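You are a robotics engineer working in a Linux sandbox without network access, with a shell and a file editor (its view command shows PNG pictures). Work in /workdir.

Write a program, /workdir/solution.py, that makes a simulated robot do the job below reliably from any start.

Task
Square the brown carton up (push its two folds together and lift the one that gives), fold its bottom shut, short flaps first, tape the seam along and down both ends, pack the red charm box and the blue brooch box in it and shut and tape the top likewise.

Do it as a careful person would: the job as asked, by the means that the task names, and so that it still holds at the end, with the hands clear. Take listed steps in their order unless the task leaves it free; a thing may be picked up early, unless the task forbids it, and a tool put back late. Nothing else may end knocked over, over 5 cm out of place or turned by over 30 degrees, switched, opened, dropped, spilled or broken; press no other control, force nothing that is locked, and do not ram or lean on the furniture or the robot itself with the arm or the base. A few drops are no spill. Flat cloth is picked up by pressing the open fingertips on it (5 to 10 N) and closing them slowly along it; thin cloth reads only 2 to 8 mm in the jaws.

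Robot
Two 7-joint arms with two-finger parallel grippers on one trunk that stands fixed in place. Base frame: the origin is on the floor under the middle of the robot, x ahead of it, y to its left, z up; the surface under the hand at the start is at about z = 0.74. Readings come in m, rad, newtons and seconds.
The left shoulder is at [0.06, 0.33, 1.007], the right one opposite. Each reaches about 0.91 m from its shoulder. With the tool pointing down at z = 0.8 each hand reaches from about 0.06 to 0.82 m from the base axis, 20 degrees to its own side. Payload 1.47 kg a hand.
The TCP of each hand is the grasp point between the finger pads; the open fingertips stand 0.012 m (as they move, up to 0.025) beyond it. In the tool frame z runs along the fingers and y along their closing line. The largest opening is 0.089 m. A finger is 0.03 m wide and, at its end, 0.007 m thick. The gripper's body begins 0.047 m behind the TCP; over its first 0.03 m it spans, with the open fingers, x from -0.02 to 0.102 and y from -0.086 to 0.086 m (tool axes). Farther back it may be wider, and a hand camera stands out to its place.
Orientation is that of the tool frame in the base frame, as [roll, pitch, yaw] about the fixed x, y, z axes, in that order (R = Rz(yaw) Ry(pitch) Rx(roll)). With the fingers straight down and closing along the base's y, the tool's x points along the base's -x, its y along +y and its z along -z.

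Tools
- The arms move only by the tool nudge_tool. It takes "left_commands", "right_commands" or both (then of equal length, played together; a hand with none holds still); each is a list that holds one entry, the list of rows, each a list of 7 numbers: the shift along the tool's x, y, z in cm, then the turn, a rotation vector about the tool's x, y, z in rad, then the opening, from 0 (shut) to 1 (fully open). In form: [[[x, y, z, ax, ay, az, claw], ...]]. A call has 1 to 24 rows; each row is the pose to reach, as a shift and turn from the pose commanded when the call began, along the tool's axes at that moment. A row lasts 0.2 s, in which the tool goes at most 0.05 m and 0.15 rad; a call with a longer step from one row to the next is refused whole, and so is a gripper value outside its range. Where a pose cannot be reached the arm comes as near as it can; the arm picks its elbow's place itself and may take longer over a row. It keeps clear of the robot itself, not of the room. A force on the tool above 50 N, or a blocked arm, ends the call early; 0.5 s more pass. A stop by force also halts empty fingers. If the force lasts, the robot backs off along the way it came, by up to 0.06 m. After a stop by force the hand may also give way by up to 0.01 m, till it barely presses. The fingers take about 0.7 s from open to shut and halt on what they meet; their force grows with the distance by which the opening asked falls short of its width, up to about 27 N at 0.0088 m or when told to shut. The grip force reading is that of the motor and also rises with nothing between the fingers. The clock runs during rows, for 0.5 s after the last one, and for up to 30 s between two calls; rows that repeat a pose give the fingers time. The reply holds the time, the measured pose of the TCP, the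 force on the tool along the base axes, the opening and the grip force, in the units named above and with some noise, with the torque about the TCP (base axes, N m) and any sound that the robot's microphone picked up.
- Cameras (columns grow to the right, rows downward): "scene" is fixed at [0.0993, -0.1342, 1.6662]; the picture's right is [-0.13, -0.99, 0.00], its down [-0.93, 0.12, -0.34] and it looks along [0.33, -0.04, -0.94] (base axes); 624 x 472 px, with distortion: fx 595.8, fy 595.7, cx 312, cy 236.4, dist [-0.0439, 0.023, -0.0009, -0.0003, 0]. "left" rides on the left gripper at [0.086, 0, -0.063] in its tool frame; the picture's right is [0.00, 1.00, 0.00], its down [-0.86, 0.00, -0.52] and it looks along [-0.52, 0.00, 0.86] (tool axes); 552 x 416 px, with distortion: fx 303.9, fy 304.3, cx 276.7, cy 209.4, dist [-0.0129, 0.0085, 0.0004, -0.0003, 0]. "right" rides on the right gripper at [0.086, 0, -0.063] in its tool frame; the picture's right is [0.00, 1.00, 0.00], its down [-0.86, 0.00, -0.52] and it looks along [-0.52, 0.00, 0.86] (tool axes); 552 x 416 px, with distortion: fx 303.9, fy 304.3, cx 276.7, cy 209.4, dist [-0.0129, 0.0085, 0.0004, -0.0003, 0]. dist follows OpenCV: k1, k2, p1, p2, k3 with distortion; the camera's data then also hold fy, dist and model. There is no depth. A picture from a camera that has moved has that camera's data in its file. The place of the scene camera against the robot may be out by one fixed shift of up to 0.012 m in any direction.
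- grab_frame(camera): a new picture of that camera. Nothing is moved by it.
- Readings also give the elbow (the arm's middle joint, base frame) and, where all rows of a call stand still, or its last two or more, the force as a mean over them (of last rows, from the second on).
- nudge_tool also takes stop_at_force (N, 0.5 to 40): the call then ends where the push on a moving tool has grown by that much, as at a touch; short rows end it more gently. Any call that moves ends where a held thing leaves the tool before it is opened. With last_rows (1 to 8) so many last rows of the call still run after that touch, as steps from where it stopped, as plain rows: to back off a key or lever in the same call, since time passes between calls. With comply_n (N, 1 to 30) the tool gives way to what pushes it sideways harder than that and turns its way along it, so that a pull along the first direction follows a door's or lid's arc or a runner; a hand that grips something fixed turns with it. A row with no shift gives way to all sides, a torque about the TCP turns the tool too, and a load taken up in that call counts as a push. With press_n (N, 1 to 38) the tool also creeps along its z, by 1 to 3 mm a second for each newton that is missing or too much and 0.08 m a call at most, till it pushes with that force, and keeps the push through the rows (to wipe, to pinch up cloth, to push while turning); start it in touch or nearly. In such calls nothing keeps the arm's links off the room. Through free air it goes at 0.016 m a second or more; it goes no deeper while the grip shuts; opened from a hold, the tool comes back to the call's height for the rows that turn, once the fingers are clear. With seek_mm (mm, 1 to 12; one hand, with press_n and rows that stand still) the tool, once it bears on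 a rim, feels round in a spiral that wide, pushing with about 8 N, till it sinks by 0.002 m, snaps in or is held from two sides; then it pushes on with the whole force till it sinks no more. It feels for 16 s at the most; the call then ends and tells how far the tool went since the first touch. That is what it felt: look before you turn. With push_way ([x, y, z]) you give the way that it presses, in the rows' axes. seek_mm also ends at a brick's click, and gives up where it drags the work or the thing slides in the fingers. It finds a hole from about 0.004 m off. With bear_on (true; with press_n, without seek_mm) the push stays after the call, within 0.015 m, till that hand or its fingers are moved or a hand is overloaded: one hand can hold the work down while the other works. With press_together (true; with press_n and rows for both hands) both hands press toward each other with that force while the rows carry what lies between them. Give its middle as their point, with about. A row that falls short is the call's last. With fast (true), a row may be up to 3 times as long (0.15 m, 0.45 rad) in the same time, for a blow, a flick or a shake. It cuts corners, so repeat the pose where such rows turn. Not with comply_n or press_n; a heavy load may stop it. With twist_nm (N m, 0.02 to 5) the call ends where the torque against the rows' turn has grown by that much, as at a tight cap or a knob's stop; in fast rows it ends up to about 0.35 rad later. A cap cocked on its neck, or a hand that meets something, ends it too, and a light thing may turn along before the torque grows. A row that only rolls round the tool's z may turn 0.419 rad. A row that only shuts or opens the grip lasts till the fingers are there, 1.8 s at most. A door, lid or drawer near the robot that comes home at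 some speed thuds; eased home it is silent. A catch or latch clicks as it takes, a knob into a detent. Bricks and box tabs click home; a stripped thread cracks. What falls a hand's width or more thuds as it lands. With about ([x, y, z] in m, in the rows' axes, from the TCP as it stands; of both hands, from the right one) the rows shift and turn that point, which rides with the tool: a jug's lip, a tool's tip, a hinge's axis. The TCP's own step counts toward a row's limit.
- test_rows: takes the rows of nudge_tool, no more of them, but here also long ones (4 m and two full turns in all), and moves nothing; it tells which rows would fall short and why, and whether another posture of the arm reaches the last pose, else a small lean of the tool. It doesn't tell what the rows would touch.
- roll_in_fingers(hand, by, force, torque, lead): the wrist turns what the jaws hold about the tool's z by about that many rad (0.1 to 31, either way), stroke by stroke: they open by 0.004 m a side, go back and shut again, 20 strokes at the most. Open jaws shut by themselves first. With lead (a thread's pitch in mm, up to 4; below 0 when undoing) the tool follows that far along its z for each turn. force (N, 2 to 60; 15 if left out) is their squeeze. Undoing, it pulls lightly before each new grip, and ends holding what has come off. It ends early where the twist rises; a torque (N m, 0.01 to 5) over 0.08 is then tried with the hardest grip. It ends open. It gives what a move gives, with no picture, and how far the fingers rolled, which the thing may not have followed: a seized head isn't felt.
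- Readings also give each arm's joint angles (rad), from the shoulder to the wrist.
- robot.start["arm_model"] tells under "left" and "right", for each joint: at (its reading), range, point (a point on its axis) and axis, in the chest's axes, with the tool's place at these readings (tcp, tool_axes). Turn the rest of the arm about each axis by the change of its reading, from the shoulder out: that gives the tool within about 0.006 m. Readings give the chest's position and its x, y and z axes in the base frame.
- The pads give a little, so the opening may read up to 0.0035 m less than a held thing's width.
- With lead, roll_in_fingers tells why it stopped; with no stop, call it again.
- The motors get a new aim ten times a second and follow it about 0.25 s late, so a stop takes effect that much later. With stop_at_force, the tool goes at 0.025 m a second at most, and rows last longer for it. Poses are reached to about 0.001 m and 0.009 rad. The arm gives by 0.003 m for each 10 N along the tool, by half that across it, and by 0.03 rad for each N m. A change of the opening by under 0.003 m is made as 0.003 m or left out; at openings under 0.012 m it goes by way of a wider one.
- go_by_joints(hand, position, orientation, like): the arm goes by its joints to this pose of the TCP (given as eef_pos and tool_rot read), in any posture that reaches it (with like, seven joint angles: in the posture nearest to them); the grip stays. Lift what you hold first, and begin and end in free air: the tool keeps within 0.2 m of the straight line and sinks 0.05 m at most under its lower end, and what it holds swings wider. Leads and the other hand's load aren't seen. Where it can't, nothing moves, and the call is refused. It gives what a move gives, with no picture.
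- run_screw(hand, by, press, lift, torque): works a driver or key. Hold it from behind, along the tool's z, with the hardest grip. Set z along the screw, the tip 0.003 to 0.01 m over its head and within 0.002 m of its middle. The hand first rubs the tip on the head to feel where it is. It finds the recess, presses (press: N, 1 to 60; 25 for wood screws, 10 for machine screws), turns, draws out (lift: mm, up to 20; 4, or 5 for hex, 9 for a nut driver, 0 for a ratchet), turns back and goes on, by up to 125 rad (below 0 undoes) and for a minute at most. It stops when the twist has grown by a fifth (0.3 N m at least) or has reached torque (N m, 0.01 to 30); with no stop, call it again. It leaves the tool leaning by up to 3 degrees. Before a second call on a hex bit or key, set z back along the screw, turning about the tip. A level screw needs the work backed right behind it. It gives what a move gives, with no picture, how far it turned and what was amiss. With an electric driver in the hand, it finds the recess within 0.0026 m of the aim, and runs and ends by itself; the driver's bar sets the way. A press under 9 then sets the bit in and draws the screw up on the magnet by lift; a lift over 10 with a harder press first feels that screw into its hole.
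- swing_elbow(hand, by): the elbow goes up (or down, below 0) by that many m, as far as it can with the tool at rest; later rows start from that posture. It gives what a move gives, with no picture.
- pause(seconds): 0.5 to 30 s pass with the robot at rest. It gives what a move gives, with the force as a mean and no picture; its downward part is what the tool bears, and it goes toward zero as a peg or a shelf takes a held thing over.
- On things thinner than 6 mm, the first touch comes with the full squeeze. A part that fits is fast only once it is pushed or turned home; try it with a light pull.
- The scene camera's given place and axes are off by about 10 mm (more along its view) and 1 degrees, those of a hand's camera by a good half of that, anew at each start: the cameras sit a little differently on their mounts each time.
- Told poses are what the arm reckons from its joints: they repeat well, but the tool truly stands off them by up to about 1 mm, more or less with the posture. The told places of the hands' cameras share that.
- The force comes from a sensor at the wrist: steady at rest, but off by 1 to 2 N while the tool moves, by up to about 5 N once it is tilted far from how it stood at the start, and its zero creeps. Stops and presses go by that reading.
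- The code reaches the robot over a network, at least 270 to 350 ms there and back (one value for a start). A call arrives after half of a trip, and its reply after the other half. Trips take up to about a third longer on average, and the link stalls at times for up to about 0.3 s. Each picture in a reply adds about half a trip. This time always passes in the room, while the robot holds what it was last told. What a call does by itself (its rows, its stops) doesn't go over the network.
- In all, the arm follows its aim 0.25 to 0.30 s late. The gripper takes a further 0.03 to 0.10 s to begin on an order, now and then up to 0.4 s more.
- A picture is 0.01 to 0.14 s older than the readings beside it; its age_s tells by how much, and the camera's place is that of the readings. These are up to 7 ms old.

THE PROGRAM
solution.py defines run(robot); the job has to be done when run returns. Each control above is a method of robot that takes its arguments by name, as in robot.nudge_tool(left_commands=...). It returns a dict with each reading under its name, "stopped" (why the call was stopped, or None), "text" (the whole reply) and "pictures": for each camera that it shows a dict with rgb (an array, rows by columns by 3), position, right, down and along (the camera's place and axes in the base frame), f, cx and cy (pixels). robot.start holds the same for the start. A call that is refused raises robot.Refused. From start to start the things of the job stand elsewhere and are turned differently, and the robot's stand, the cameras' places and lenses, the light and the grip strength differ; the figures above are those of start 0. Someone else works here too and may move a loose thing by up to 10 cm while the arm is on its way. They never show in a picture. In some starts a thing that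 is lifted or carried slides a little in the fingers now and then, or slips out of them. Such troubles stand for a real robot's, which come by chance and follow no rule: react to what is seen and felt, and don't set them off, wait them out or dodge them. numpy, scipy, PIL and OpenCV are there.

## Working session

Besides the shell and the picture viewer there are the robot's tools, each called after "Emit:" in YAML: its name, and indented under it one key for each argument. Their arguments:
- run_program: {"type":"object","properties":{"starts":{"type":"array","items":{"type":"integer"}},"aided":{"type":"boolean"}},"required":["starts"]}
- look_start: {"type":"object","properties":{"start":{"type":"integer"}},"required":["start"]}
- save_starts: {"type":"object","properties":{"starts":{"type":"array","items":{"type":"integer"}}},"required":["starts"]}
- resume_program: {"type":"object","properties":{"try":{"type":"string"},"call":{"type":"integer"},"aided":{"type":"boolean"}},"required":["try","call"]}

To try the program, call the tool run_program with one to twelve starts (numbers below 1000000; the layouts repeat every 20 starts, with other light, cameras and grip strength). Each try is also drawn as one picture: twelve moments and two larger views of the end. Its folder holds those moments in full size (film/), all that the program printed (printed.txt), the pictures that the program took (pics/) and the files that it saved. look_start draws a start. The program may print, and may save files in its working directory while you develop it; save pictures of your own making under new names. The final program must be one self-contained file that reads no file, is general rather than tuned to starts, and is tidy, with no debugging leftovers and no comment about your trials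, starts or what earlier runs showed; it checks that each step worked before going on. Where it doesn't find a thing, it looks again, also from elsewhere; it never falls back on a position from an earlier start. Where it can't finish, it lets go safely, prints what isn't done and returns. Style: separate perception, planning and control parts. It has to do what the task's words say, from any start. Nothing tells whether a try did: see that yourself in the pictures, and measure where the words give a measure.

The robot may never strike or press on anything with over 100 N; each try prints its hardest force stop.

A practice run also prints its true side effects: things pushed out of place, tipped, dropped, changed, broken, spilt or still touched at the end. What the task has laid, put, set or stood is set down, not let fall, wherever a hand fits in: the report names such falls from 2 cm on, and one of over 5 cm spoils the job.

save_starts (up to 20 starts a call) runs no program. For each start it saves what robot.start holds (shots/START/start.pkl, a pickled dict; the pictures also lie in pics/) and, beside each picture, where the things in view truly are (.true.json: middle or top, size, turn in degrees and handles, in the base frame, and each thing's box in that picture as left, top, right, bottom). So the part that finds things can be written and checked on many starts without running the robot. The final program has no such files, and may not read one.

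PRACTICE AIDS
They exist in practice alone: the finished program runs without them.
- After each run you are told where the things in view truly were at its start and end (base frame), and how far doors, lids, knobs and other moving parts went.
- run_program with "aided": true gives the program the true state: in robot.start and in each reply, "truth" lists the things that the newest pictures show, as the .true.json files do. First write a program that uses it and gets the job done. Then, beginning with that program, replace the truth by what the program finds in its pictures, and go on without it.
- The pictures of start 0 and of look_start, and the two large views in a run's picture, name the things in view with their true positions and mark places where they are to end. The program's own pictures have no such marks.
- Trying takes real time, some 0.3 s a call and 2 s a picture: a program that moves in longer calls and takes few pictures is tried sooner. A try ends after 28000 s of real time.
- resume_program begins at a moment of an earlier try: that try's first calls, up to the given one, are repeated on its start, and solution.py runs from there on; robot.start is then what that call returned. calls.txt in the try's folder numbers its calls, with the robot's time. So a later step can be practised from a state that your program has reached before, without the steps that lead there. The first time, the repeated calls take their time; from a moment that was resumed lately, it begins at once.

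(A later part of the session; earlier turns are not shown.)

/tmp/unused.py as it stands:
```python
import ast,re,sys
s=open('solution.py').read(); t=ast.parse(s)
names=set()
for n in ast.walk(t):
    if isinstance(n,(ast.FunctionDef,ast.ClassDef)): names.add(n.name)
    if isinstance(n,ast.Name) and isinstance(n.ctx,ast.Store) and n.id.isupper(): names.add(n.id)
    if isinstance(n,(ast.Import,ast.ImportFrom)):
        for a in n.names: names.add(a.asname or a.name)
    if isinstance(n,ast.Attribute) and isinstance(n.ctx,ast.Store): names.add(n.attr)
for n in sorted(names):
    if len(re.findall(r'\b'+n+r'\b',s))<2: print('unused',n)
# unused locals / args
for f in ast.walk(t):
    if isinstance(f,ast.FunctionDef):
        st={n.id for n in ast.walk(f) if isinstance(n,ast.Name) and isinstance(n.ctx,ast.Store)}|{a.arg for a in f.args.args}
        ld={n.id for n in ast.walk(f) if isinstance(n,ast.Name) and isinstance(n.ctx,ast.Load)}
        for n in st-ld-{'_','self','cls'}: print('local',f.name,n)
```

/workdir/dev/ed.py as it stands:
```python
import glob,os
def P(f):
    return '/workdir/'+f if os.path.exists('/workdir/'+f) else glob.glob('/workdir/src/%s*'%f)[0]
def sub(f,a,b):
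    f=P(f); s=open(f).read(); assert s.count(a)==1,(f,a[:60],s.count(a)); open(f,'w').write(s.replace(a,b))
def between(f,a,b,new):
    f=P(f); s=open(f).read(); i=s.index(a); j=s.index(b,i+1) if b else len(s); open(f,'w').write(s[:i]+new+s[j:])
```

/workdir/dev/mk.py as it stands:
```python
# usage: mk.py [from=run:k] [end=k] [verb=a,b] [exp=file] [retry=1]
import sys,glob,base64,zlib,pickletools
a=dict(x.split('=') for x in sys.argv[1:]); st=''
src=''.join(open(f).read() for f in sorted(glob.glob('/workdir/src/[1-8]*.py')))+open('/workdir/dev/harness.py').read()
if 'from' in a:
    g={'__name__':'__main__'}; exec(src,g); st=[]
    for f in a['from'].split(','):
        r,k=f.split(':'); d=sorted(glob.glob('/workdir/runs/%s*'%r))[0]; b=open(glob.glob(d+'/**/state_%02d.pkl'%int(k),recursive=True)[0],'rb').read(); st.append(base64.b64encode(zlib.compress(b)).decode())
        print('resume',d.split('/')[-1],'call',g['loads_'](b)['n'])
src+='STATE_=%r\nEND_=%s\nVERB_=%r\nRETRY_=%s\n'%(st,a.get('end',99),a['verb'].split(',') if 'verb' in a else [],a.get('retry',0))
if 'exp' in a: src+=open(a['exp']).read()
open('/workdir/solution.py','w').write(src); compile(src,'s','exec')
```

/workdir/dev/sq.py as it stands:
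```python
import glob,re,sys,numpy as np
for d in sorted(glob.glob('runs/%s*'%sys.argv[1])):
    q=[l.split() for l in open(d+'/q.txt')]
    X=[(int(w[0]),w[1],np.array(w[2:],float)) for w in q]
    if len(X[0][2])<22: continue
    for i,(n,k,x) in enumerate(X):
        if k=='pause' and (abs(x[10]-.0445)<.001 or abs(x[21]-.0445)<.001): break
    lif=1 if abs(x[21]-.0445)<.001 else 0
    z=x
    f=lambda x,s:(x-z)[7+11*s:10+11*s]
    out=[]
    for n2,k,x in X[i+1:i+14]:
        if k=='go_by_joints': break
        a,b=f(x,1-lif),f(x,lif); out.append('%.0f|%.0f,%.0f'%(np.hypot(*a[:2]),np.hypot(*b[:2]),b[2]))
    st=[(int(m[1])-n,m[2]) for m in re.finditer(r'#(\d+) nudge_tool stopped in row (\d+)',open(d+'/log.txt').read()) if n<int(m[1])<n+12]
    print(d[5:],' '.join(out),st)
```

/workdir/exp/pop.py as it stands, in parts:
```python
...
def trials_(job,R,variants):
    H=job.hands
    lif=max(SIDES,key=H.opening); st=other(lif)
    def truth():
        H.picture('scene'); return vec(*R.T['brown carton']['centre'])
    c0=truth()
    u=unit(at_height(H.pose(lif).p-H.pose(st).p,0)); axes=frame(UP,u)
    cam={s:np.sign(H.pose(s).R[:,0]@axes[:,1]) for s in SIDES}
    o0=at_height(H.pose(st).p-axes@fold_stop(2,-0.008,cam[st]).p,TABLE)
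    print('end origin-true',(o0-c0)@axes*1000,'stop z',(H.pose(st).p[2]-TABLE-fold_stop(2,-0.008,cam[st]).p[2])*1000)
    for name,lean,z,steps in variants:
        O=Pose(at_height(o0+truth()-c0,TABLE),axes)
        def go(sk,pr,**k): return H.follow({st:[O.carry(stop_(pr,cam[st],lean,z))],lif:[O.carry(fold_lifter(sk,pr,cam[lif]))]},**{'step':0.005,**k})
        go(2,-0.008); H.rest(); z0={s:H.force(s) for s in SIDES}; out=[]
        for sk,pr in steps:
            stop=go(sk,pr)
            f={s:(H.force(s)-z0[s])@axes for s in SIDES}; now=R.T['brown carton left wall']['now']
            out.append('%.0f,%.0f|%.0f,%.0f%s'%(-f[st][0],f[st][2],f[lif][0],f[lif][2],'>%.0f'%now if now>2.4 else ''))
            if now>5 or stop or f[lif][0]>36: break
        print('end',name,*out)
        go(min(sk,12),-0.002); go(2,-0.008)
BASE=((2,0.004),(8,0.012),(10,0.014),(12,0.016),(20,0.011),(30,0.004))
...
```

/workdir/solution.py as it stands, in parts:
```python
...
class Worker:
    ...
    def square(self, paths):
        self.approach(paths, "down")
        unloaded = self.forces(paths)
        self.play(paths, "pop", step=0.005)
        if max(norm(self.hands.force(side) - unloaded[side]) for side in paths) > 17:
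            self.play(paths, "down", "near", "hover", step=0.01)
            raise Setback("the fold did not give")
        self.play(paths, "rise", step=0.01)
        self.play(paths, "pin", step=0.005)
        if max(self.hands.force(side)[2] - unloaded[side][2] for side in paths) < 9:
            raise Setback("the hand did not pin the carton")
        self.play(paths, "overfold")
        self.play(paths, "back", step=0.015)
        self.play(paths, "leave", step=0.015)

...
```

Emit:
run_program:
  starts: [42,44,45,48,53,61,79,119]
  aided: true

```text
start 42: the program ran to its end; ended at 209 s after 118 calls; force stops 0; side effects: none; picture: runs/084_start42/film.png
truly, at the start (base frame, m): red charm box middle [0.615, 0.036, 0.755], turned 85.0 degrees; brown carton inside top [0.321, -0.131, 0.818], turned -71.0 degrees; blue brooch box middle [0.484, 0.072, 0.757], turned -131.0 degrees; brown carton back wall middle [0.412, -0.259, 0.751], turned to 178.0 degrees (shut 90.0, open 0.0); brown carton right wall middle [0.421, -0.287, 0.744], turned to 2.0 degrees (shut 90.0, open 0.0); brown carton back top flap middle [0.496, -0.23, 0.751], turned to 0.0 degrees (shut 90.0, open 0.0); brown carton right top flap middle [0.502, -0.26, 0.744], turned to -0.0 degrees (shut 90.0, open 0.0); brown carton back bottom flap middle [0.327, -0.287, 0.751], turned to 0.0 degrees (shut 90.0, open 0.0); brown carton left top flap middle [0.434, -0.061, 0.748], turned to 0.0 degrees (shut 90.0, open 0.0); brown carton right bottom flap middle [0.341, -0.315, 0.744], turned to -0.0 degrees (shut 90.0, open 0.0); brown carton front top flap middle [0.447, -0.088, 0.742], turned to 0.0 degrees (shut 90.0, open 0.0); carton leaflet middle [0.713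, -0.245, 0.873], turned -94.0 degrees; brown carton left wall middle [0.354, -0.088, 0.748], turned to 2.0 degrees (shut 90.0, open 0.0); red tape gun middle [0.389, -0.503, 0.769], turned -1.0 degrees; brown carton front bottom flap middle [0.279, -0.145, 0.742], turned to 0.0 degrees (shut 90.0, open 0.0); brown carton left bottom flap middle [0.273, -0.116, 0.748], turned to 0.0 degrees (shut 90.0, open 0.0)
truly, at the end (base frame, m): brown carton middle [0.387, -0.107, 0.742], turned -95.0 degrees; red charm box middle [0.615, 0.036, 0.755], turned 85.0 degrees; blue brooch box middle [0.484, 0.074, 0.757], turned -131.0 degrees; brown carton back wall middle [0.385, -0.134, 0.893], turned to 100.4 degrees (shut 90.0, open 0.0); brown carton back bottom flap middle [0.296, -0.126, 0.893], turned to 0.0 degrees (shut 90.0, open 0.0); brown carton left wall middle [0.395, -0.014, 0.818], turned to 79.6 degrees (shut 90.0, open 0.0); brown carton left bottom flap middle [0.31, -0.007, 0.818], turned to 0.3 degrees (shut 90.0, open 0.0); brown carton back top flap middle [0.473, -0.141, 0.893], turned to 0.5 degrees (shut 90.0, open 0.0); brown carton left top flap middle [0.48, -0.021, 0.818], turned to 0.5 degrees (shut 90.0, open 0.0); red tape gun middle [0.389, -0.503, 0.769], turned -1.0 degrees
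truly, parts that move: brown carton back wall turns from 90 (shut) to 0 (open) degrees: 178 at the start, 45 to 178 on the way, 100.4 at the end; brown carton right wall turns from 90 (shut) to 0 (open) degrees: 2 at the start, 2 to 135 on the way, 79.6 at the end; brown carton back top flap turns from 90 (shut) to 0 (open) degrees: 0 at the start, 0 to 0.5 on the way, 0.5 at the end; brown carton right top flap turns from 90 (shut) to 0 (open) degrees: -0 at the start, -0.1 to -0 on the way, -0.1 at the end; brown carton back bottom flap turns from 90 (shut) to 0 (open) degrees: 0 at the start, 0 to 0 on the way, 0 at the end; brown carton left top flap turns from 90 (shut) to 0 (open) degrees: 0 at the start, 0 to 0.5 on the way, 0.5 at the end; brown carton right bottom flap turns from 90 (shut) to 0 (open) degrees: -0 at the start, -0 to -0 on the way, -0 at the end; brown carton front top flap turns from 90 (shut) to 0 (open) degrees: 0 at the start, 0 to 0.1 on the way, 0.1 at the end
end #118 t=208 real 297

start 44: the program ran to its end; ended at 255 s after 143 calls; force stops 0; side effects: none; picture: runs/084_start44/film.png
truly, at the start (base frame, m): brown carton middle [0.495, -0.067, 0.742], turned 13.0 degrees; red charm box middle [0.659, 0.211, 0.755], turned -99.0 degrees; brown carton inside top [0.505, -0.111, 0.818], turned 13.0 degrees; blue brooch box middle [0.507, 0.159, 0.757], turned -141.0 degrees; brown carton left bottom flap middle [0.485, -0.157, 0.748], turned to 0.0 degrees (shut 90.0, open 0.0); brown carton left wall middle [0.466, -0.074, 0.748], turned to 2.0 degrees (shut 90.0, open 0.0); brown carton front bottom flap middle [0.515, -0.154, 0.742], turned to 0.0 degrees (shut 90.0, open 0.0); brown carton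 left top flap middle [0.447, 0.009, 0.748], turned to 0.0 degrees (shut 90.0, open 0.0); brown carton front top flap middle [0.475, 0.019, 0.742], turned to 0.0 degrees (shut 90.0, open 0.0); brown carton back bottom flap middle [0.661, -0.12, 0.751], turned to 0.0 degrees (shut 90.0, open 0.0); brown carton back wall middle [0.641, -0.033, 0.751], turned to 178.0 degrees (shut 90.0, open 0.0); red tape gun middle [0.591, -0.352, 0.769], turned 9.0 degrees; brown carton back top flap middle [0.621, 0.053, 0.751], turned to 0.0 degrees (shut 90.0, open 0.0)
truly, at the end (base frame, m): brown carton middle [0.444, -0.048, 0.742], turned -89.0 degrees; red charm box middle [0.659, 0.211, 0.755], turned -99.0 degrees; blue brooch box middle [0.508, 0.16, 0.757], turned -140.0 degrees; brown carton left wall middle [0.443, 0.042, 0.817], turned to 77.5 degrees (shut 90.0, open 0.0); brown carton left bottom flap middle [0.358, 0.041, 0.817], turned to 0.0 degrees (shut 90.0, open 0.0); brown carton back bottom flap middle [0.356, -0.082, 0.891], turned to 0.7 degrees (shut 90.0, open 0.0); brown carton back wall middle [0.445, -0.081, 0.892], turned to 102.5 degrees (shut 90.0, open 0.0); brown carton right bottom flap middle [0.361, -0.173, 0.816], turned to -0.3 degrees (shut 90.0, open 0.0); brown carton right wall middle [0.446, -0.171, 0.817], turned to 77.5 degrees (shut 90.0, open 0.0); brown carton left top flap middle [0.528, 0.043, 0.817], turned to 0.3 degrees (shut 90.0, open 0.0)
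truly, parts that move: brown carton left bottom flap turns from 90 (shut) to 0 (open) degrees: 0 at the start, 0 to 0 on the way, 0 at the end; brown carton left wall turns from 90 (shut) to 0 (open) degrees: 2 at the start, 2 to 135 on the way, 77.5 at the end; brown carton front bottom flap turns from 90 (shut) to 0 (open) degrees: 0 at the start, 0 to 0 on the way, 0 at the end; brown carton left top flap turns from 90 (shut) to 0 (open) degrees: 0 at the start, 0 to 0.4 on the way, 0.3 at the end; brown carton front top flap turns from 90 (shut) to 0 (open) degrees: 0 at the start, 0 to 0 on the way, 0 at the end; brown carton back bottom flap turns from 90 (shut) to 0 (open) degrees: 0 at the start, 0 to 0.8 on the way, 0.7 at the end; brown carton back wall turns from 90 (shut) to 0 (open) degrees: 178 at the start, 45 to 178 on the way, 102.5 at the end; brown carton back top flap turns from 90 (shut) to 0 (open) degrees: 0 at the start, 0 to 0 on the way, 0 at the end
end #143 t=254 real 321

start 45: the program ran to its end; ended at 229 s after 123 calls; force stops 0; side effects: none; picture: runs/084_start45/film.png
truly, at the start (base frame, m): brown carton middle [0.524, 0.029, 0.742], turned -59.0 degrees; red charm box middle [0.627, 0.24, 0.755], turned 77.0 degrees; brown carton inside top [0.486, 0.006, 0.818], turned -59.0 degrees; blue brooch box middle [0.431, 0.202, 0.757], turned -111.0 degrees; brown carton back bottom flap middle [0.524, -0.145, 0.751], turned to 0.0 degrees (shut 90.0, open 0.0); brown carton front bottom flap middle [0.448, -0.016, 0.742], turned to 0.0 degrees (shut 90.0, open 0.0); brown carton left bottom flap middle [0.436, 0.012, 0.748], turned to 0.0 degrees (shut 90.0, open 0.0); brown carton back wall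 middle [0.601, -0.1, 0.751], turned to 178.0 degrees (shut 90.0, open 0.0); brown carton left wall middle [0.509, 0.055, 0.748], turned to 2.0 degrees (shut 90.0, open 0.0); red tape gun middle [0.563, -0.372, 0.769], turned 6.0 degrees; brown carton back top flap middle [0.677, -0.055, 0.751], turned to 0.0 degrees (shut 90.0, open 0.0); brown carton front top flap middle [0.601, 0.074, 0.742], turned to 0.0 degrees (shut 90.0, open 0.0); brown carton left top flap middle [0.582, 0.098, 0.748], turned to 0.0 degrees (shut 90.0, open 0.0)
truly, at the end (base frame, m): brown carton middle [0.54, 0.002, 0.742], turned -94.0 degrees; red charm box middle [0.627, 0.24, 0.755], turned 77.0 degrees; blue brooch box middle [0.431, 0.202, 0.757], turned -111.0 degrees; brown carton back bottom flap middle [0.449, -0.024, 0.892], turned to 0.0 degrees (shut 90.0, open 0.0); brown carton left bottom flap middle [0.461, 0.098, 0.817], turned to 0.0 degrees (shut 90.0, open 0.0); brown carton back wall middle [0.538, -0.03, 0.892], turned to 102.2 degrees (shut 90.0, open 0.0); brown carton left wall middle [0.546, 0.092, 0.817], turned to 77.8 degrees (shut 90.0, open 0.0)
truly, parts that move: brown carton back bottom flap turns from 90 (shut) to 0 (open) degrees: 0 at the start, 0 to 0 on the way, 0 at the end; brown carton front bottom flap turns from 90 (shut) to 0 (open) degrees: 0 at the start, 0 to 0 on the way, 0 at the end; brown carton left bottom flap turns from 90 (shut) to 0 (open) degrees: 0 at the start, 0 to 0 on the way, 0 at the end; brown carton back wall turns from 90 (shut) to 0 (open) degrees: 178 at the start, 45 to 178 on the way, 102.2 at the end; brown carton left wall turns from 90 (shut) to 0 (open) degrees: 2 at the start, 2 to 135 on the way, 77.8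 at the end; brown carton back top flap turns from 90 (shut) to 0 (open) degrees: 0 at the start, 0 to 0 on the way, 0 at the end; brown carton front top flap turns from 90 (shut) to 0 (open) degrees: 0 at the start, 0 to 0.1 on the way, 0.1 at the end; brown carton left top flap turns from 90 (shut) to 0 (open) degrees: 0 at the start, 0 to 0 on the way, 0 at the end
end #123 t=227 real 308

start 48: the program ran to its end; ended at 241 s after 136 calls; force stops 0; side effects: none; picture: runs/084_start48/film.png
truly, at the start (base frame, m): brown carton middle [0.466, -0.007, 0.742], turned -120.0 degrees; red charm box middle [0.63, 0.189, 0.755], turned -105.0 degrees; brown carton inside top [0.428, 0.016, 0.818], turned -120.0 degrees; blue brooch box middle [0.429, 0.218, 0.757], turned -57.0 degrees; brown carton back wall middle [0.39, -0.136, 0.751], turned to 178.0 degrees (shut 90.0, open 0.0); brown carton back top flap middle [0.467, -0.181, 0.751], turned to 0.0 degrees (shut 90.0, open 0.0); brown carton right wall middle [0.375, -0.162, 0.744], turned to 2.0 degrees (shut 90.0, open 0.0); brown carton front top flap middle [0.543, -0.052, 0.742], turned to 0.0 degrees (shut 90.0, open 0.0); brown carton right top flap middle [0.448, -0.205, 0.744], turned to -0.0 degrees (shut 90.0, open 0.0); brown carton left wall middle [0.482, 0.019, 0.748], turned to 2.0 degrees (shut 90.0, open 0.0); brown carton left top flap middle [0.555, -0.024, 0.748], turned to 0.0 degrees (shut 90.0, open 0.0); brown carton back bottom flap middle [0.314, -0.091, 0.751], turned to 0.0 degrees (shut 90.0, open 0.0); brown carton right bottom flap middle [0.302, -0.119, 0.744], turned to -0.0 degrees (shut 90.0, open 0.0); brown carton front bottom flap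 middle [0.39, 0.038, 0.742], turned to 0.0 degrees (shut 90.0, open 0.0); brown carton left bottom flap middle [0.408, 0.062, 0.748], turned to 0.0 degrees (shut 90.0, open 0.0); carton leaflet middle [0.754, -0.138, 0.873], turned -90.0 degrees
truly, at the end (base frame, m): brown carton middle [0.474, 0.008, 0.742], turned -105.0 degrees; red charm box middle [0.63, 0.189, 0.755], turned -105.0 degrees; blue brooch box middle [0.429, 0.218, 0.757], turned -57.0 degrees; brown carton back bottom flap middle [0.38, 0.0, 0.892], turned to 0.0 degrees (shut 90.0, open 0.0); brown carton left bottom flap middle [0.416, 0.117, 0.817], turned to 0.8 degrees (shut 90.0, open 0.0); brown carton back wall middle [0.466, -0.023, 0.892], turned to 102.5 degrees (shut 90.0, open 0.0); brown carton left wall middle [0.498, 0.096, 0.817], turned to 77.5 degrees (shut 90.0, open 0.0); red tape gun middle [0.451, -0.38, 0.769], turned 4.0 degrees; brown carton back top flap middle [0.552, -0.046, 0.892], turned to 0.5 degrees (shut 90.0, open 0.0); brown carton left top flap middle [0.58, 0.074, 0.817], turned to 0.0 degrees (shut 90.0, open 0.0)
truly, parts that move: brown carton back wall turns from 90 (shut) to 0 (open) degrees: 178 at the start, 45 to 178 on the way, 102.5 at the end; brown carton back top flap turns from 90 (shut) to 0 (open) degrees: 0 at the start, 0 to 0.5 on the way, 0.5 at the end; brown carton right wall turns from 90 (shut) to 0 (open) degrees: 2 at the start, 2 to 135 on the way, 77.5 at the end; brown carton front top flap turns from 90 (shut) to 0 (open) degrees: 0 at the start, 0 to 0 on the way, 0 at the end; brown carton right top flap turns from 90 (shut) to 0 (open) degrees: -0 at the start, -0.1 to -0 on the way, -0.1 at the end; brown carton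 left wall turns from 90 (shut) to 0 (open) degrees: 2 at the start, 2 to 135 on the way, 77.5 at the end; brown carton left top flap turns from 90 (shut) to 0 (open) degrees: 0 at the start, 0 to 0 on the way, 0 at the end; brown carton back bottom flap turns from 90 (shut) to 0 (open) degrees: 0 at the start, 0 to 0 on the way, 0 at the end
end #136 t=239 real 334

start 53: the program ran to its end; ended at 218 s after 124 calls; force stops 0; side effects: none; picture: runs/084_start53/film.png
truly, at the start (base frame, m): brown carton middle [0.456, -0.121, 0.742], turned -80.0 degrees; red charm box middle [0.556, 0.121, 0.755], turned 121.0 degrees; brown carton inside top [0.412, -0.129, 0.818], turned -80.0 degrees; blue brooch box middle [0.359, 0.096, 0.757], turned 169.0 degrees; brown carton back bottom flap middle [0.395, -0.285, 0.751], turned to 0.0 degrees (shut 90.0, open 0.0); brown carton back wall middle [0.482, -0.269, 0.751], turned to 178.0 degrees (shut 90.0, open 0.0); brown carton front bottom flap middle [0.368, -0.137, 0.742], turned to 0.0 degrees (shut 90.0, open 0.0); brown carton left bottom flap middle [0.367, -0.107, 0.748], turned to 0.0 degrees (shut 90.0, open 0.0); brown carton left wall middle [0.45, -0.092, 0.748], turned to 2.0 degrees (shut 90.0, open 0.0); brown carton back top flap middle [0.57, -0.253, 0.751], turned to 0.0 degrees (shut 90.0, open 0.0); brown carton left top flap middle [0.534, -0.077, 0.748], turned to 0.0 degrees (shut 90.0, open 0.0); brown carton front top flap middle [0.543, -0.106, 0.742], turned to 0.0 degrees (shut 90.0, open 0.0); red tape gun middle [0.468, -0.461, 0.769], turned 3.0 degrees; carton leaflet middle [0.752, -0.096, 0.873], turned -88.0 degrees
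truly, at the end (base frame, m): brown carton middle [0.416, -0.112, 0.742], turned -94.0 degrees; red charm box middle [0.556, 0.121, 0.755], turned 121.0 degrees; blue brooch box middle [0.359, 0.096, 0.757], turned 169.0 degrees; brown carton left bottom flap middle [0.338, -0.015, 0.817], turned to 0.3 degrees (shut 90.0, open 0.0); brown carton left wall middle [0.423, -0.021, 0.817], turned to 77.8 degrees (shut 90.0, open 0.0); brown carton back bottom flap middle [0.325, -0.137, 0.892], turned to -0.0 degrees (shut 90.0, open 0.0); brown carton back wall middle [0.413, -0.144, 0.892], turned to 102.2 degrees (shut 90.0, open 0.0); brown carton left top flap middle [0.508, -0.028, 0.817], turned to 0.0 degrees (shut 90.0, open 0.0); red tape gun middle [0.468, -0.461, 0.769], turned 3.0 degrees; brown carton back top flap middle [0.502, -0.151, 0.892], turned to 0.5 degrees (shut 90.0, open 0.0); brown carton right wall middle [0.406, -0.235, 0.817], turned to 77.8 degrees (shut 90.0, open 0.0)
truly, parts that move: brown carton back bottom flap turns from 90 (shut) to 0 (open) degrees: 0 at the start, 0 to 0 on the way, -0 at the end; brown carton back wall turns from 90 (shut) to 0 (open) degrees: 178 at the start, 45 to 178 on the way, 102.2 at the end; brown carton front bottom flap turns from 90 (shut) to 0 (open) degrees: 0 at the start, 0 to 0 on the way, 0 at the end; brown carton left bottom flap turns from 90 (shut) to 0 (open) degrees: 0 at the start, 0 to 0.4 on the way, 0.3 at the end; brown carton left wall turns from 90 (shut) to 0 (open) degrees: 2 at the start, 2 to 135 on the way, 77.8 at the end; brown carton back top flap turns from 90 (shut) to 0 (open) degrees: 0 at the start, 0 to 0.5 on the way, 0.5 at the end; brown carton left top flap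 turns from 90 (shut) to 0 (open) degrees: 0 at the start, 0 to 0 on the way, 0 at the end; brown carton front top flap turns from 90 (shut) to 0 (open) degrees: 0 at the start, 0 to 0.1 on the way, 0.1 at the end
end #124 t=217 real 306

start 61: the program ran to its end; ended at 220 s after 120 calls; force stops 0; side effects: none; picture: runs/084_start61/film.png
truly, at the start (base frame, m): brown carton middle [0.572, -0.11, 0.742], turned -91.0 degrees; red charm box middle [0.637, 0.117, 0.755], turned 106.0 degrees; brown carton inside top [0.528, -0.11, 0.818], turned -91.0 degrees; blue brooch box middle [0.495, 0.1, 0.757], turned -98.0 degrees; brown carton back bottom flap middle [0.48, -0.258, 0.751], turned to 0.0 degrees (shut 90.0, open 0.0); brown carton front bottom flap middle [0.483, -0.109, 0.742], turned to 0.0 degrees (shut 90.0, open 0.0); brown carton left bottom flap middle [0.488, -0.079, 0.748], turned to 0.0 degrees (shut 90.0, open 0.0); brown carton back wall middle [0.569, -0.26, 0.751], turned to 178.0 degrees (shut 90.0, open 0.0); brown carton left wall middle [0.573, -0.08, 0.748], turned to 2.0 degrees (shut 90.0, open 0.0); brown carton back top flap middle [0.658, -0.262, 0.751], turned to 0.0 degrees (shut 90.0, open 0.0); brown carton front top flap middle [0.661, -0.112, 0.742], turned to 0.0 degrees (shut 90.0, open 0.0); brown carton left top flap middle [0.658, -0.082, 0.748], turned to 0.0 degrees (shut 90.0, open 0.0)
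truly, at the end (base frame, m): brown carton middle [0.569, -0.147, 0.742], turned -104.0 degrees; red charm box middle [0.637, 0.117, 0.755], turned 106.0 degrees; blue brooch box middle [0.495, 0.1, 0.757], turned -98.0 degrees; brown carton back bottom flap middle [0.475, -0.156, 0.892], turned to 0.0 degrees (shut 90.0, open 0.0); brown carton left bottom flap middle [0.509, -0.038, 0.817], turned to 0.4 degrees (shut 90.0, open 0.0); brown carton back wall middle [0.561, -0.178, 0.892], turned to 102.3 degrees (shut 90.0, open 0.0)
truly, parts that move: brown carton back bottom flap turns from 90 (shut) to 0 (open) degrees: 0 at the start, 0 to 0 on the way, 0 at the end; brown carton front bottom flap turns from 90 (shut) to 0 (open) degrees: 0 at the start, 0 to 0 on the way, 0 at the end; brown carton left bottom flap turns from 90 (shut) to 0 (open) degrees: 0 at the start, 0 to 0.4 on the way, 0.4 at the end; brown carton back wall turns from 90 (shut) to 0 (open) degrees: 178 at the start, 45 to 178 on the way, 102.3 at the end; brown carton left wall turns from 90 (shut) to 0 (open) degrees: 2 at the start, 2 to 135 on the way, 77.7 at the end; brown carton back top flap turns from 90 (shut) to 0 (open) degrees: 0 at the start, 0 to 0.5 on the way, 0.5 at the end; brown carton front top flap turns from 90 (shut) to 0 (open) degrees: 0 at the start, 0 to 0.1 on the way, 0.1 at the end; brown carton left top flap turns from 90 (shut) to 0 (open) degrees: 0 at the start, 0 to 0 on the way, 0 at the end
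end #120 t=218 real 303

start 79: the program ran to its end; ended at 218 s after 123 calls; force stops 0; side effects: none; picture: runs/084_start79/film.png
truly, at the start (base frame, m): brown carton middle [0.44, -0.206, 0.742], turned -83.0 degrees; red charm box middle [0.503, 0.003, 0.755], turned 86.0 degrees; brown carton inside top [0.395, -0.211, 0.818], turned -83.0 degrees; blue brooch box middle [0.375, 0.026, 0.757], turned 56.0 degrees; brown carton back wall middle [0.458, -0.354, 0.751], turned to 178.0 degrees (shut 90.0, open 0.0); red tape gun middle [0.446, -0.53, 0.769], turned -1.0 degrees; brown carton back top flap middle [0.546, -0.343, 0.751], turned to 0.0 degrees (shut 90.0, open 0.0); brown carton back bottom flap middle [0.37, -0.365, 0.751], turned to 0.0 degrees (shut 90.0, open 0.0); brown carton front top flap middle [0.528, -0.195, 0.742], turned to 0.0 degrees (shut 90.0, open 0.0); brown carton left wall middle [0.436, -0.176, 0.748], turned to 2.0 degrees (shut 90.0, open 0.0); brown carton front bottom flap middle [0.351, -0.216, 0.742], turned to 0.0 degrees (shut 90.0, open 0.0); brown carton left top flap middle [0.52, -0.165, 0.748], turned to 0.0 degrees (shut 90.0, open 0.0); brown carton left bottom flap middle [0.352, -0.186, 0.748], turned to 0.0 degrees (shut 90.0, open 0.0); carton leaflet middle [0.767, -0.267, 0.873], turned -98.0 degrees
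truly, at the end (base frame, m): brown carton middle [0.388, -0.197, 0.742], turned -55.0 degrees; red charm box middle [0.503, 0.003, 0.755], turned 86.0 degrees; blue brooch box middle [0.375, 0.026, 0.757], turned 56.0 degrees; brown carton back top flap middle [0.475, -0.167, 0.893], turned to 0.5 degrees (shut 90.0, open 0.0); brown carton left top flap middle [0.403, -0.071, 0.818], turned to 0.3 degrees (shut 90.0, open 0.0); brown carton back bottom flap middle [0.33, -0.269, 0.893], turned to 0.0 degrees (shut 90.0, open 0.0); brown carton back wall middle [0.403, -0.218, 0.893], turned to 100.1 degrees (shut 90.0, open 0.0); brown carton left wall middle [0.334, -0.12, 0.818], turned to 79.9 degrees (shut 90.0, open 0.0); brown carton right bottom flap middle [0.388, -0.344, 0.817], turned to 0.0 degrees (shut 90.0, open 0.0); red tape gun middle [0.446, -0.53, 0.769], turned -1.0 degrees
truly, parts that move: brown carton back wall turns from 90 (shut) to 0 (open) degrees: 178 at the start, 45 to 178 on the way, 100.1 at the end; brown carton back top flap turns from 90 (shut) to 0 (open) degrees: 0 at the start, 0 to 0.5 on the way, 0.5 at the end; brown carton back bottom flap turns from 90 (shut) to 0 (open) degrees: 0 at the start, 0 to 0 on the way, 0 at the end; brown carton front top flap turns from 90 (shut) to 0 (open) degrees: 0 at the start, 0 to 0.1 on the way, 0.1 at the end; brown carton left wall turns from 90 (shut) to 0 (open) degrees: 2 at the start, 2 to 135 on the way, 79.9 at the end; brown carton front bottom flap turns from 90 (shut) to 0 (open) degrees: 0 at the start, 0 to 0 on the way, 0 at the end; brown carton left top flap turns from 90 (shut) to 0 (open) degrees: 0 at the start, 0 to 0.3 on the way, 0.3 at the end; brown carton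 left bottom flap turns from 90 (shut) to 0 (open) degrees: 0 at the start, 0 to 0.4 on the way, 0.3 at the end
end #123 t=216 real 289

start 119: the program ran to its end; ended at 222 s after 123 calls; force stops 0; side effects: none; picture: runs/084_start119/film.png
truly, at the start (base frame, m): brown carton middle [0.44, -0.206, 0.742], turned -83.0 degrees; red charm box middle [0.503, 0.003, 0.755], turned 86.0 degrees; brown carton inside top [0.395, -0.211, 0.818], turned -83.0 degrees; blue brooch box middle [0.375, 0.026, 0.757], turned 56.0 degrees; brown carton back wall middle [0.458, -0.354, 0.751], turned to 178.0 degrees (shut 90.0, open 0.0); brown carton back bottom flap middle [0.37, -0.365, 0.751], turned to 0.0 degrees (shut 90.0, open 0.0); brown carton back top flap middle [0.546, -0.343, 0.751], turned to 0.0 degrees (shut 90.0, open 0.0); brown carton left top flap middle [0.52, -0.165, 0.748], turned to 0.0 degrees (shut 90.0, open 0.0); brown carton left wall middle [0.436, -0.176, 0.748], turned to 2.0 degrees (shut 90.0, open 0.0); brown carton front bottom flap middle [0.351, -0.216, 0.742], turned to 0.0 degrees (shut 90.0, open 0.0); brown carton left bottom flap middle [0.352, -0.186, 0.748], turned to 0.0 degrees (shut 90.0, open 0.0); brown carton front top flap middle [0.528, -0.195, 0.742], turned to 0.0 degrees (shut 90.0, open 0.0); red tape gun middle [0.446, -0.53, 0.769], turned -1.0 degrees; carton leaflet middle [0.767, -0.267, 0.873], turned -98.0 degrees
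truly, at the end (base frame, m): brown carton middle [0.392, -0.194, 0.742], turned -55.0 degrees; red charm box middle [0.503, 0.003, 0.755], turned 86.0 degrees; blue brooch box middle [0.375, 0.026, 0.757], turned 56.0 degrees; brown carton left top flap middle [0.41, -0.071, 0.817], turned to 0.2 degrees (shut 90.0, open 0.0); brown carton back top flap middle [0.483, -0.17, 0.892], turned to 0.5 degrees (shut 90.0, open 0.0); brown carton back bottom flap middle [0.337, -0.271, 0.892], turned to 0.0 degrees (shut 90.0, open 0.0); brown carton left wall middle [0.34, -0.119, 0.817], turned to 77.8 degrees (shut 90.0, open 0.0); brown carton back wall middle [0.41, -0.22, 0.892], turned to 102.2 degrees (shut 90.0, open 0.0); brown carton right bottom flap middle [0.392, -0.343, 0.816], turned to -0.0 degrees (shut 90.0, open 0.0); red tape gun middle [0.446, -0.53, 0.769], turned -1.0 degrees
truly, parts that move: brown carton back wall turns from 90 (shut) to 0 (open) degrees: 178 at the start, 45 to 178 on the way, 102.2 at the end; brown carton back bottom flap turns from 90 (shut) to 0 (open) degrees: 0 at the start, 0 to 0 on the way, 0 at the end; brown carton back top flap turns from 90 (shut) to 0 (open) degrees: 0 at the start, 0 to 0.5 on the way, 0.5 at the end; brown carton left top flap turns from 90 (shut) to 0 (open) degrees: 0 at the start, 0 to 0.2 on the way, 0.2 at the end; brown carton left wall turns from 90 (shut) to 0 (open) degrees: 2 at the start, 2 to 135 on the way, 77.8 at the end; brown carton front bottom flap turns from 90 (shut) to 0 (open) degrees: 0 at the start, 0 to 0 on the way, 0 at the end; brown carton left bottom flap turns from 90 (shut) to 0 (open) degrees: 0 at the start, 0 to 0.4 on the way, 0.3 at the end; brown carton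 front top flap turns from 90 (shut) to 0 (open) degrees: 0 at the start, 0 to 0 on the way, 0 at the end
end #123 t=220 real 294
```

```bash
cd /workdir && python3 dev/sq.py 084 | cut -c1-150; grep -h " pop \|stopped\|Could" runs/084_*/log.txt | cut -c1-150; cat /tmp/nA.txt /tmp/nB.txt
```

```text
084_start119 9|13,5 2|3,1 3|5,18 0|3,7 0|2,5 0|1,1 []
084_start42 11|15,6 2|2,0 2|6,19 0|2,7 0|1,3 0|0,-0 []
084_start44 10|13,5 1|2,1 2|4,16 0|1,5 0|0,4 0|0,1 []
084_start45 8|12,5 2|2,1 4|6,14 2|2,6 2|1,2 2|0,-0 []
084_start48 12|13,6 3|2,0 4|5,14 0|3,7 0|0,3 0|1,0 []
084_start53 11|15,7 3|2,1 3|6,18 0|2,7 0|1,3 0|1,-0 []
084_start61 9|11,3 2|2,1 3|4,15 0|3,7 0|1,4 0|0,0 []
084_start79 9|12,5 2|2,1 3|4,18 0|2,8 0|0,3 0|0,-0 []
     #109 pop l F[-4.8  7.2  4.3] e[-2.  3. -0.] o0.0 r F[  8.1 -11.1   6.3] e[ 5. -8.  5.] o46.5 sk34  @390,-192
     #103 pop l F[ 0.4 11.   4. ] e[ 2.  6. -0.] o0.0 r F[ -3.2 -14.7   6.1] e[ 2. -7.  4.] o46.4 sk34  @388,-104
     #127 pop l F[1.1 9.5 3.5] e[2. 6. 1.] o0.0 r F[  0.5 -12.8   5.4] e[ 2. -8.  4.] o46.4 sk33  @446,-44
     #107 pop l F[0.2 8.4 3.2] e[2. 6. 1.] o0.0 r F[ -1.8 -12.1   5.1] e[  2. -10.   3.] o46.4 sk33  @541,6
     #121 pop l F[ 2.1 11.7  1.1] e[3. 8. 0.] o0.0 r F[ -3.4 -12.6   5.8] e[-1. -6.  2.] o46.8 sk32  @477,17
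     #109 pop l F[ 0.7 10.6  4. ] e[2. 6. 0.] o0.0 r F[ -2.4 -15.2   6.7] e[ 2. -7.  4.] o47.2 sk34  @417,-106
     #104 pop l F[1.6 8.2 1.7] e[3. 7. 0.] o0.0 r F[ -4.4 -10.3   3.2] e[-0. -7.  1.] o46.4 sk32  @572,-140
     #108 pop l F[-4.8  8.   4. ] e[-3.  3. -1.] o0.0 r F[ 6.  -9.7  4.8] e[ 5. -8.  5.] o47.3 sk34  @388,-198
15 <gwl 16>75> | <gwl 6>65>
19  | 
9  | 
```

```bash
cd /workdir && cat >> exp/pop.py <<'E'
MORE=((38,0.003),(45,0.002),(52,0.0015),(60,0.001))
VAR=[('base l0',0,0.0015,BASE+MORE[:3]),('base l8',8,0.001,BASE+MORE)]
E
sed -i "s/if now>5 or stop or f\[lif\]\[0\]>36: break/if stop or f[lif][0]>30: break/; s/go(min(sk,12),-0.002); go(2,-0.008)/go(38,0); go(25,0); go(12,-0.002); go(2,-0.008)/" exp/pop.py; python3 dev/mk.py from=078_start119:1 exp=exp/pop.py; grep -h "rise\. \|pop\. " runs/*/log.txt | cut -c1-130 | head -30
```

```text
resume 078_start119 call 55
```

Emit:
resume_program:
  try: "077_start119"
  call: 108
  aided: true

```text
start 119: the program ran to its end; ended at 244 s after 33 calls; force stops 0; side effects: carton back is still touched; picture: runs/085_start119/film.png
truly, at the start (base frame, m): brown carton middle [0.44, -0.206, 0.742], turned -83.0 degrees; red charm box middle [0.503, 0.003, 0.755], turned 86.0 degrees; brown carton inside top [0.395, -0.211, 0.818], turned -83.0 degrees; blue brooch box middle [0.375, 0.026, 0.757], turned 56.0 degrees; brown carton back wall middle [0.458, -0.354, 0.751], turned to 178.0 degrees (shut 90.0, open 0.0); brown carton back bottom flap middle [0.37, -0.365, 0.751], turned to 0.0 degrees (shut 90.0, open 0.0); brown carton back top flap middle [0.546, -0.343, 0.751], turned to 0.0 degrees (shut 90.0, open 0.0); brown carton left top flap middle [0.52, -0.165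, 0.748], turned to 0.0 degrees (shut 90.0, open 0.0); brown carton left wall middle [0.436, -0.176, 0.748], turned to 2.0 degrees (shut 90.0, open 0.0); brown carton front bottom flap middle [0.351, -0.216, 0.742], turned to 0.0 degrees (shut 90.0, open 0.0); brown carton left bottom flap middle [0.352, -0.186, 0.748], turned to 0.0 degrees (shut 90.0, open 0.0); brown carton front top flap middle [0.528, -0.195, 0.742], turned to 0.0 degrees (shut 90.0, open 0.0); red tape gun middle [0.446, -0.53, 0.769], turned -1.0 degrees; carton leaflet middle [0.767, -0.267, 0.873], turned -98.0 degrees
truly, at the end (base frame, m): brown carton middle [0.393, -0.2, 0.755], turned -56.0 degrees; red charm box middle [0.503, 0.003, 0.755], turned 86.0 degrees; brown carton inside top [0.362, -0.233, 0.831], turned -56.0 degrees; blue brooch box middle [0.375, 0.026, 0.757], turned 56.0 degrees; brown carton right wall middle [0.494, -0.348, 0.748], turned to 12.3 degrees (shut 90.0, open 0.0); brown carton left wall middle [0.377, -0.175, 0.779], turned to 12.3 degrees (shut 90.0, open 0.0); brown carton back wall middle [0.478, -0.324, 0.772], turned to 167.7 degrees (shut 90.0, open 0.0); brown carton right top flap middle [0.564, -0.3, 0.748], turned to -0.1 degrees (shut 90.0, open 0.0); brown carton right bottom flap middle [0.424, -0.396, 0.748], turned to -0.1 degrees (shut 90.0, open 0.0); brown carton left top flap middle [0.447, -0.128, 0.779], turned to -0.1 degrees (shut 90.0, open 0.0); brown carton left bottom flap middle [0.307, -0.223, 0.779], turned to 0.3 degrees (shut 90.0, open 0.0); brown carton back top flap middle [0.551, -0.274, 0.772], turned to 0.5 degrees (shut 90.0, open 0.0); brown carton back bottom flap middle [0.404, -0.374, 0.772], turned to 0.2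 degrees (shut 90.0, open 0.0); red tape gun middle [0.446, -0.53, 0.769], turned -1.0 degrees; brown carton front top flap middle [0.467, -0.15, 0.756], turned to 0.4 degrees (shut 90.0, open 0.0); brown carton front bottom flap middle [0.32, -0.25, 0.755], turned to 0.0 degrees (shut 90.0, open 0.0)
truly, parts that move: brown carton back wall turns from 90 (shut) to 0 (open) degrees: 178 at the start, 115.8 to 178 on the way, 167.7 at the end; brown carton back bottom flap turns from 90 (shut) to 0 (open) degrees: 0 at the start, 0 to 0.2 on the way, 0.2 at the end; brown carton back top flap turns from 90 (shut) to 0 (open) degrees: 0 at the start, 0 to 0.5 on the way, 0.5 at the end; brown carton left top flap turns from 90 (shut) to 0 (open) degrees: 0 at the start, -0.1 to 0 on the way, -0.1 at the end; brown carton left wall turns from 90 (shut) to 0 (open) degrees: 2 at the start, 2 to 64.3 on the way, 12.3 at the end; brown carton front bottom flap turns from 90 (shut) to 0 (open) degrees: 0 at the start, 0 to 0 on the way, 0 at the end; brown carton left bottom flap turns from 90 (shut) to 0 (open) degrees: 0 at the start, 0 to 0.4 on the way, 0.3 at the end; brown carton front top flap turns from 90 (shut) to 0 (open) degrees: 0 at the start, 0 to 0.4 on the way, 0.4 at the end
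end origin-true [ 3.513  0.364 -2.   ] stop z 0.10323184386661077
```

```bash
cd /workdir && cat runs/085_start119/log.txt | cut -c1-260
```

```text
end origin-true [ 3.513  0.364 -2.   ] stop z 0.10323184386661077
end base l0 5,2|5,-1 20,11|15,0 23,11|18,0 27,13|22,1 17,8|20,2 12,6|18,3 16,9|26,6 22,12|31,8
end base l8 4,2|4,1 18,8|14,1>8 21,10|17,2>10 23,11|19,2>12 14,6|16,3>19 8,3|11,3>27 8,4|13,6>34 10,7|16,9>41 13,9|14,12>50 12,8|12,2>64
```

```bash
cd /workdir && python3 - <<'E'
exec(open('dev/ed.py').read())
sub('78','for side in paths) > 17:','for side in paths) > 21:')
E
cat src/*.py > solution.py; awk 'length>120' solution.py | wc -l; sleep 560; cat /tmp/nA.txt /tmp/nB.txt
```

```text
0
15 <gwl 16>75> | <gwl 6>65>
0 <gwl 17>94> | TAPE 2.4 <gwl 17>95>
1 <gwl 32>133> | <gwl 33>131> <gwl 36>103>
2  | 
3 <gwl 31>120> | 
4  | 
19  | 
9  | 
10  | 
11  | 
12 <gwl 33>118> | <noroom carton>
13 <gwl 13>86> | <gwl 11>82>
```

```bash
while pgrep -f "dev/noisy.p[y]" >/dev/null; do sleep 10; done; cat /tmp/nA.txt /tmp/nB.txt
```

```text
15 <gwl 16>75> | <gwl 6>65>
0 <gwl 17>94> | TAPE 2.4 <gwl 17>95>
1 <gwl 32>133> | <gwl 33>131> <gwl 36>103>
2  | 
3 <gwl 31>120> | 
4  | 
5  | 
6  | 
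7 <gwl 33>109> | <gwl 31>106>
8  | 
19  | 
9  | 
10  | 
11  | 
12 <gwl 33>118> | <noroom carton>
13 <gwl 13>86> | <gwl 11>82>
14  | 
16 <noroom carton> | <noroom carton>
17  | 
18  | 
```

```bash
cd /workdir && cat src/*.py > solution.py && python3 /tmp/unused.py; grep -c "harness\|truth" solution.py; md5sum solution.py; cp solution.py bak/solution_086.py
```

```text
local likely_places score
0
8481c7d4a49ce1a8d7b113a6d26b24c6  solution.py
```

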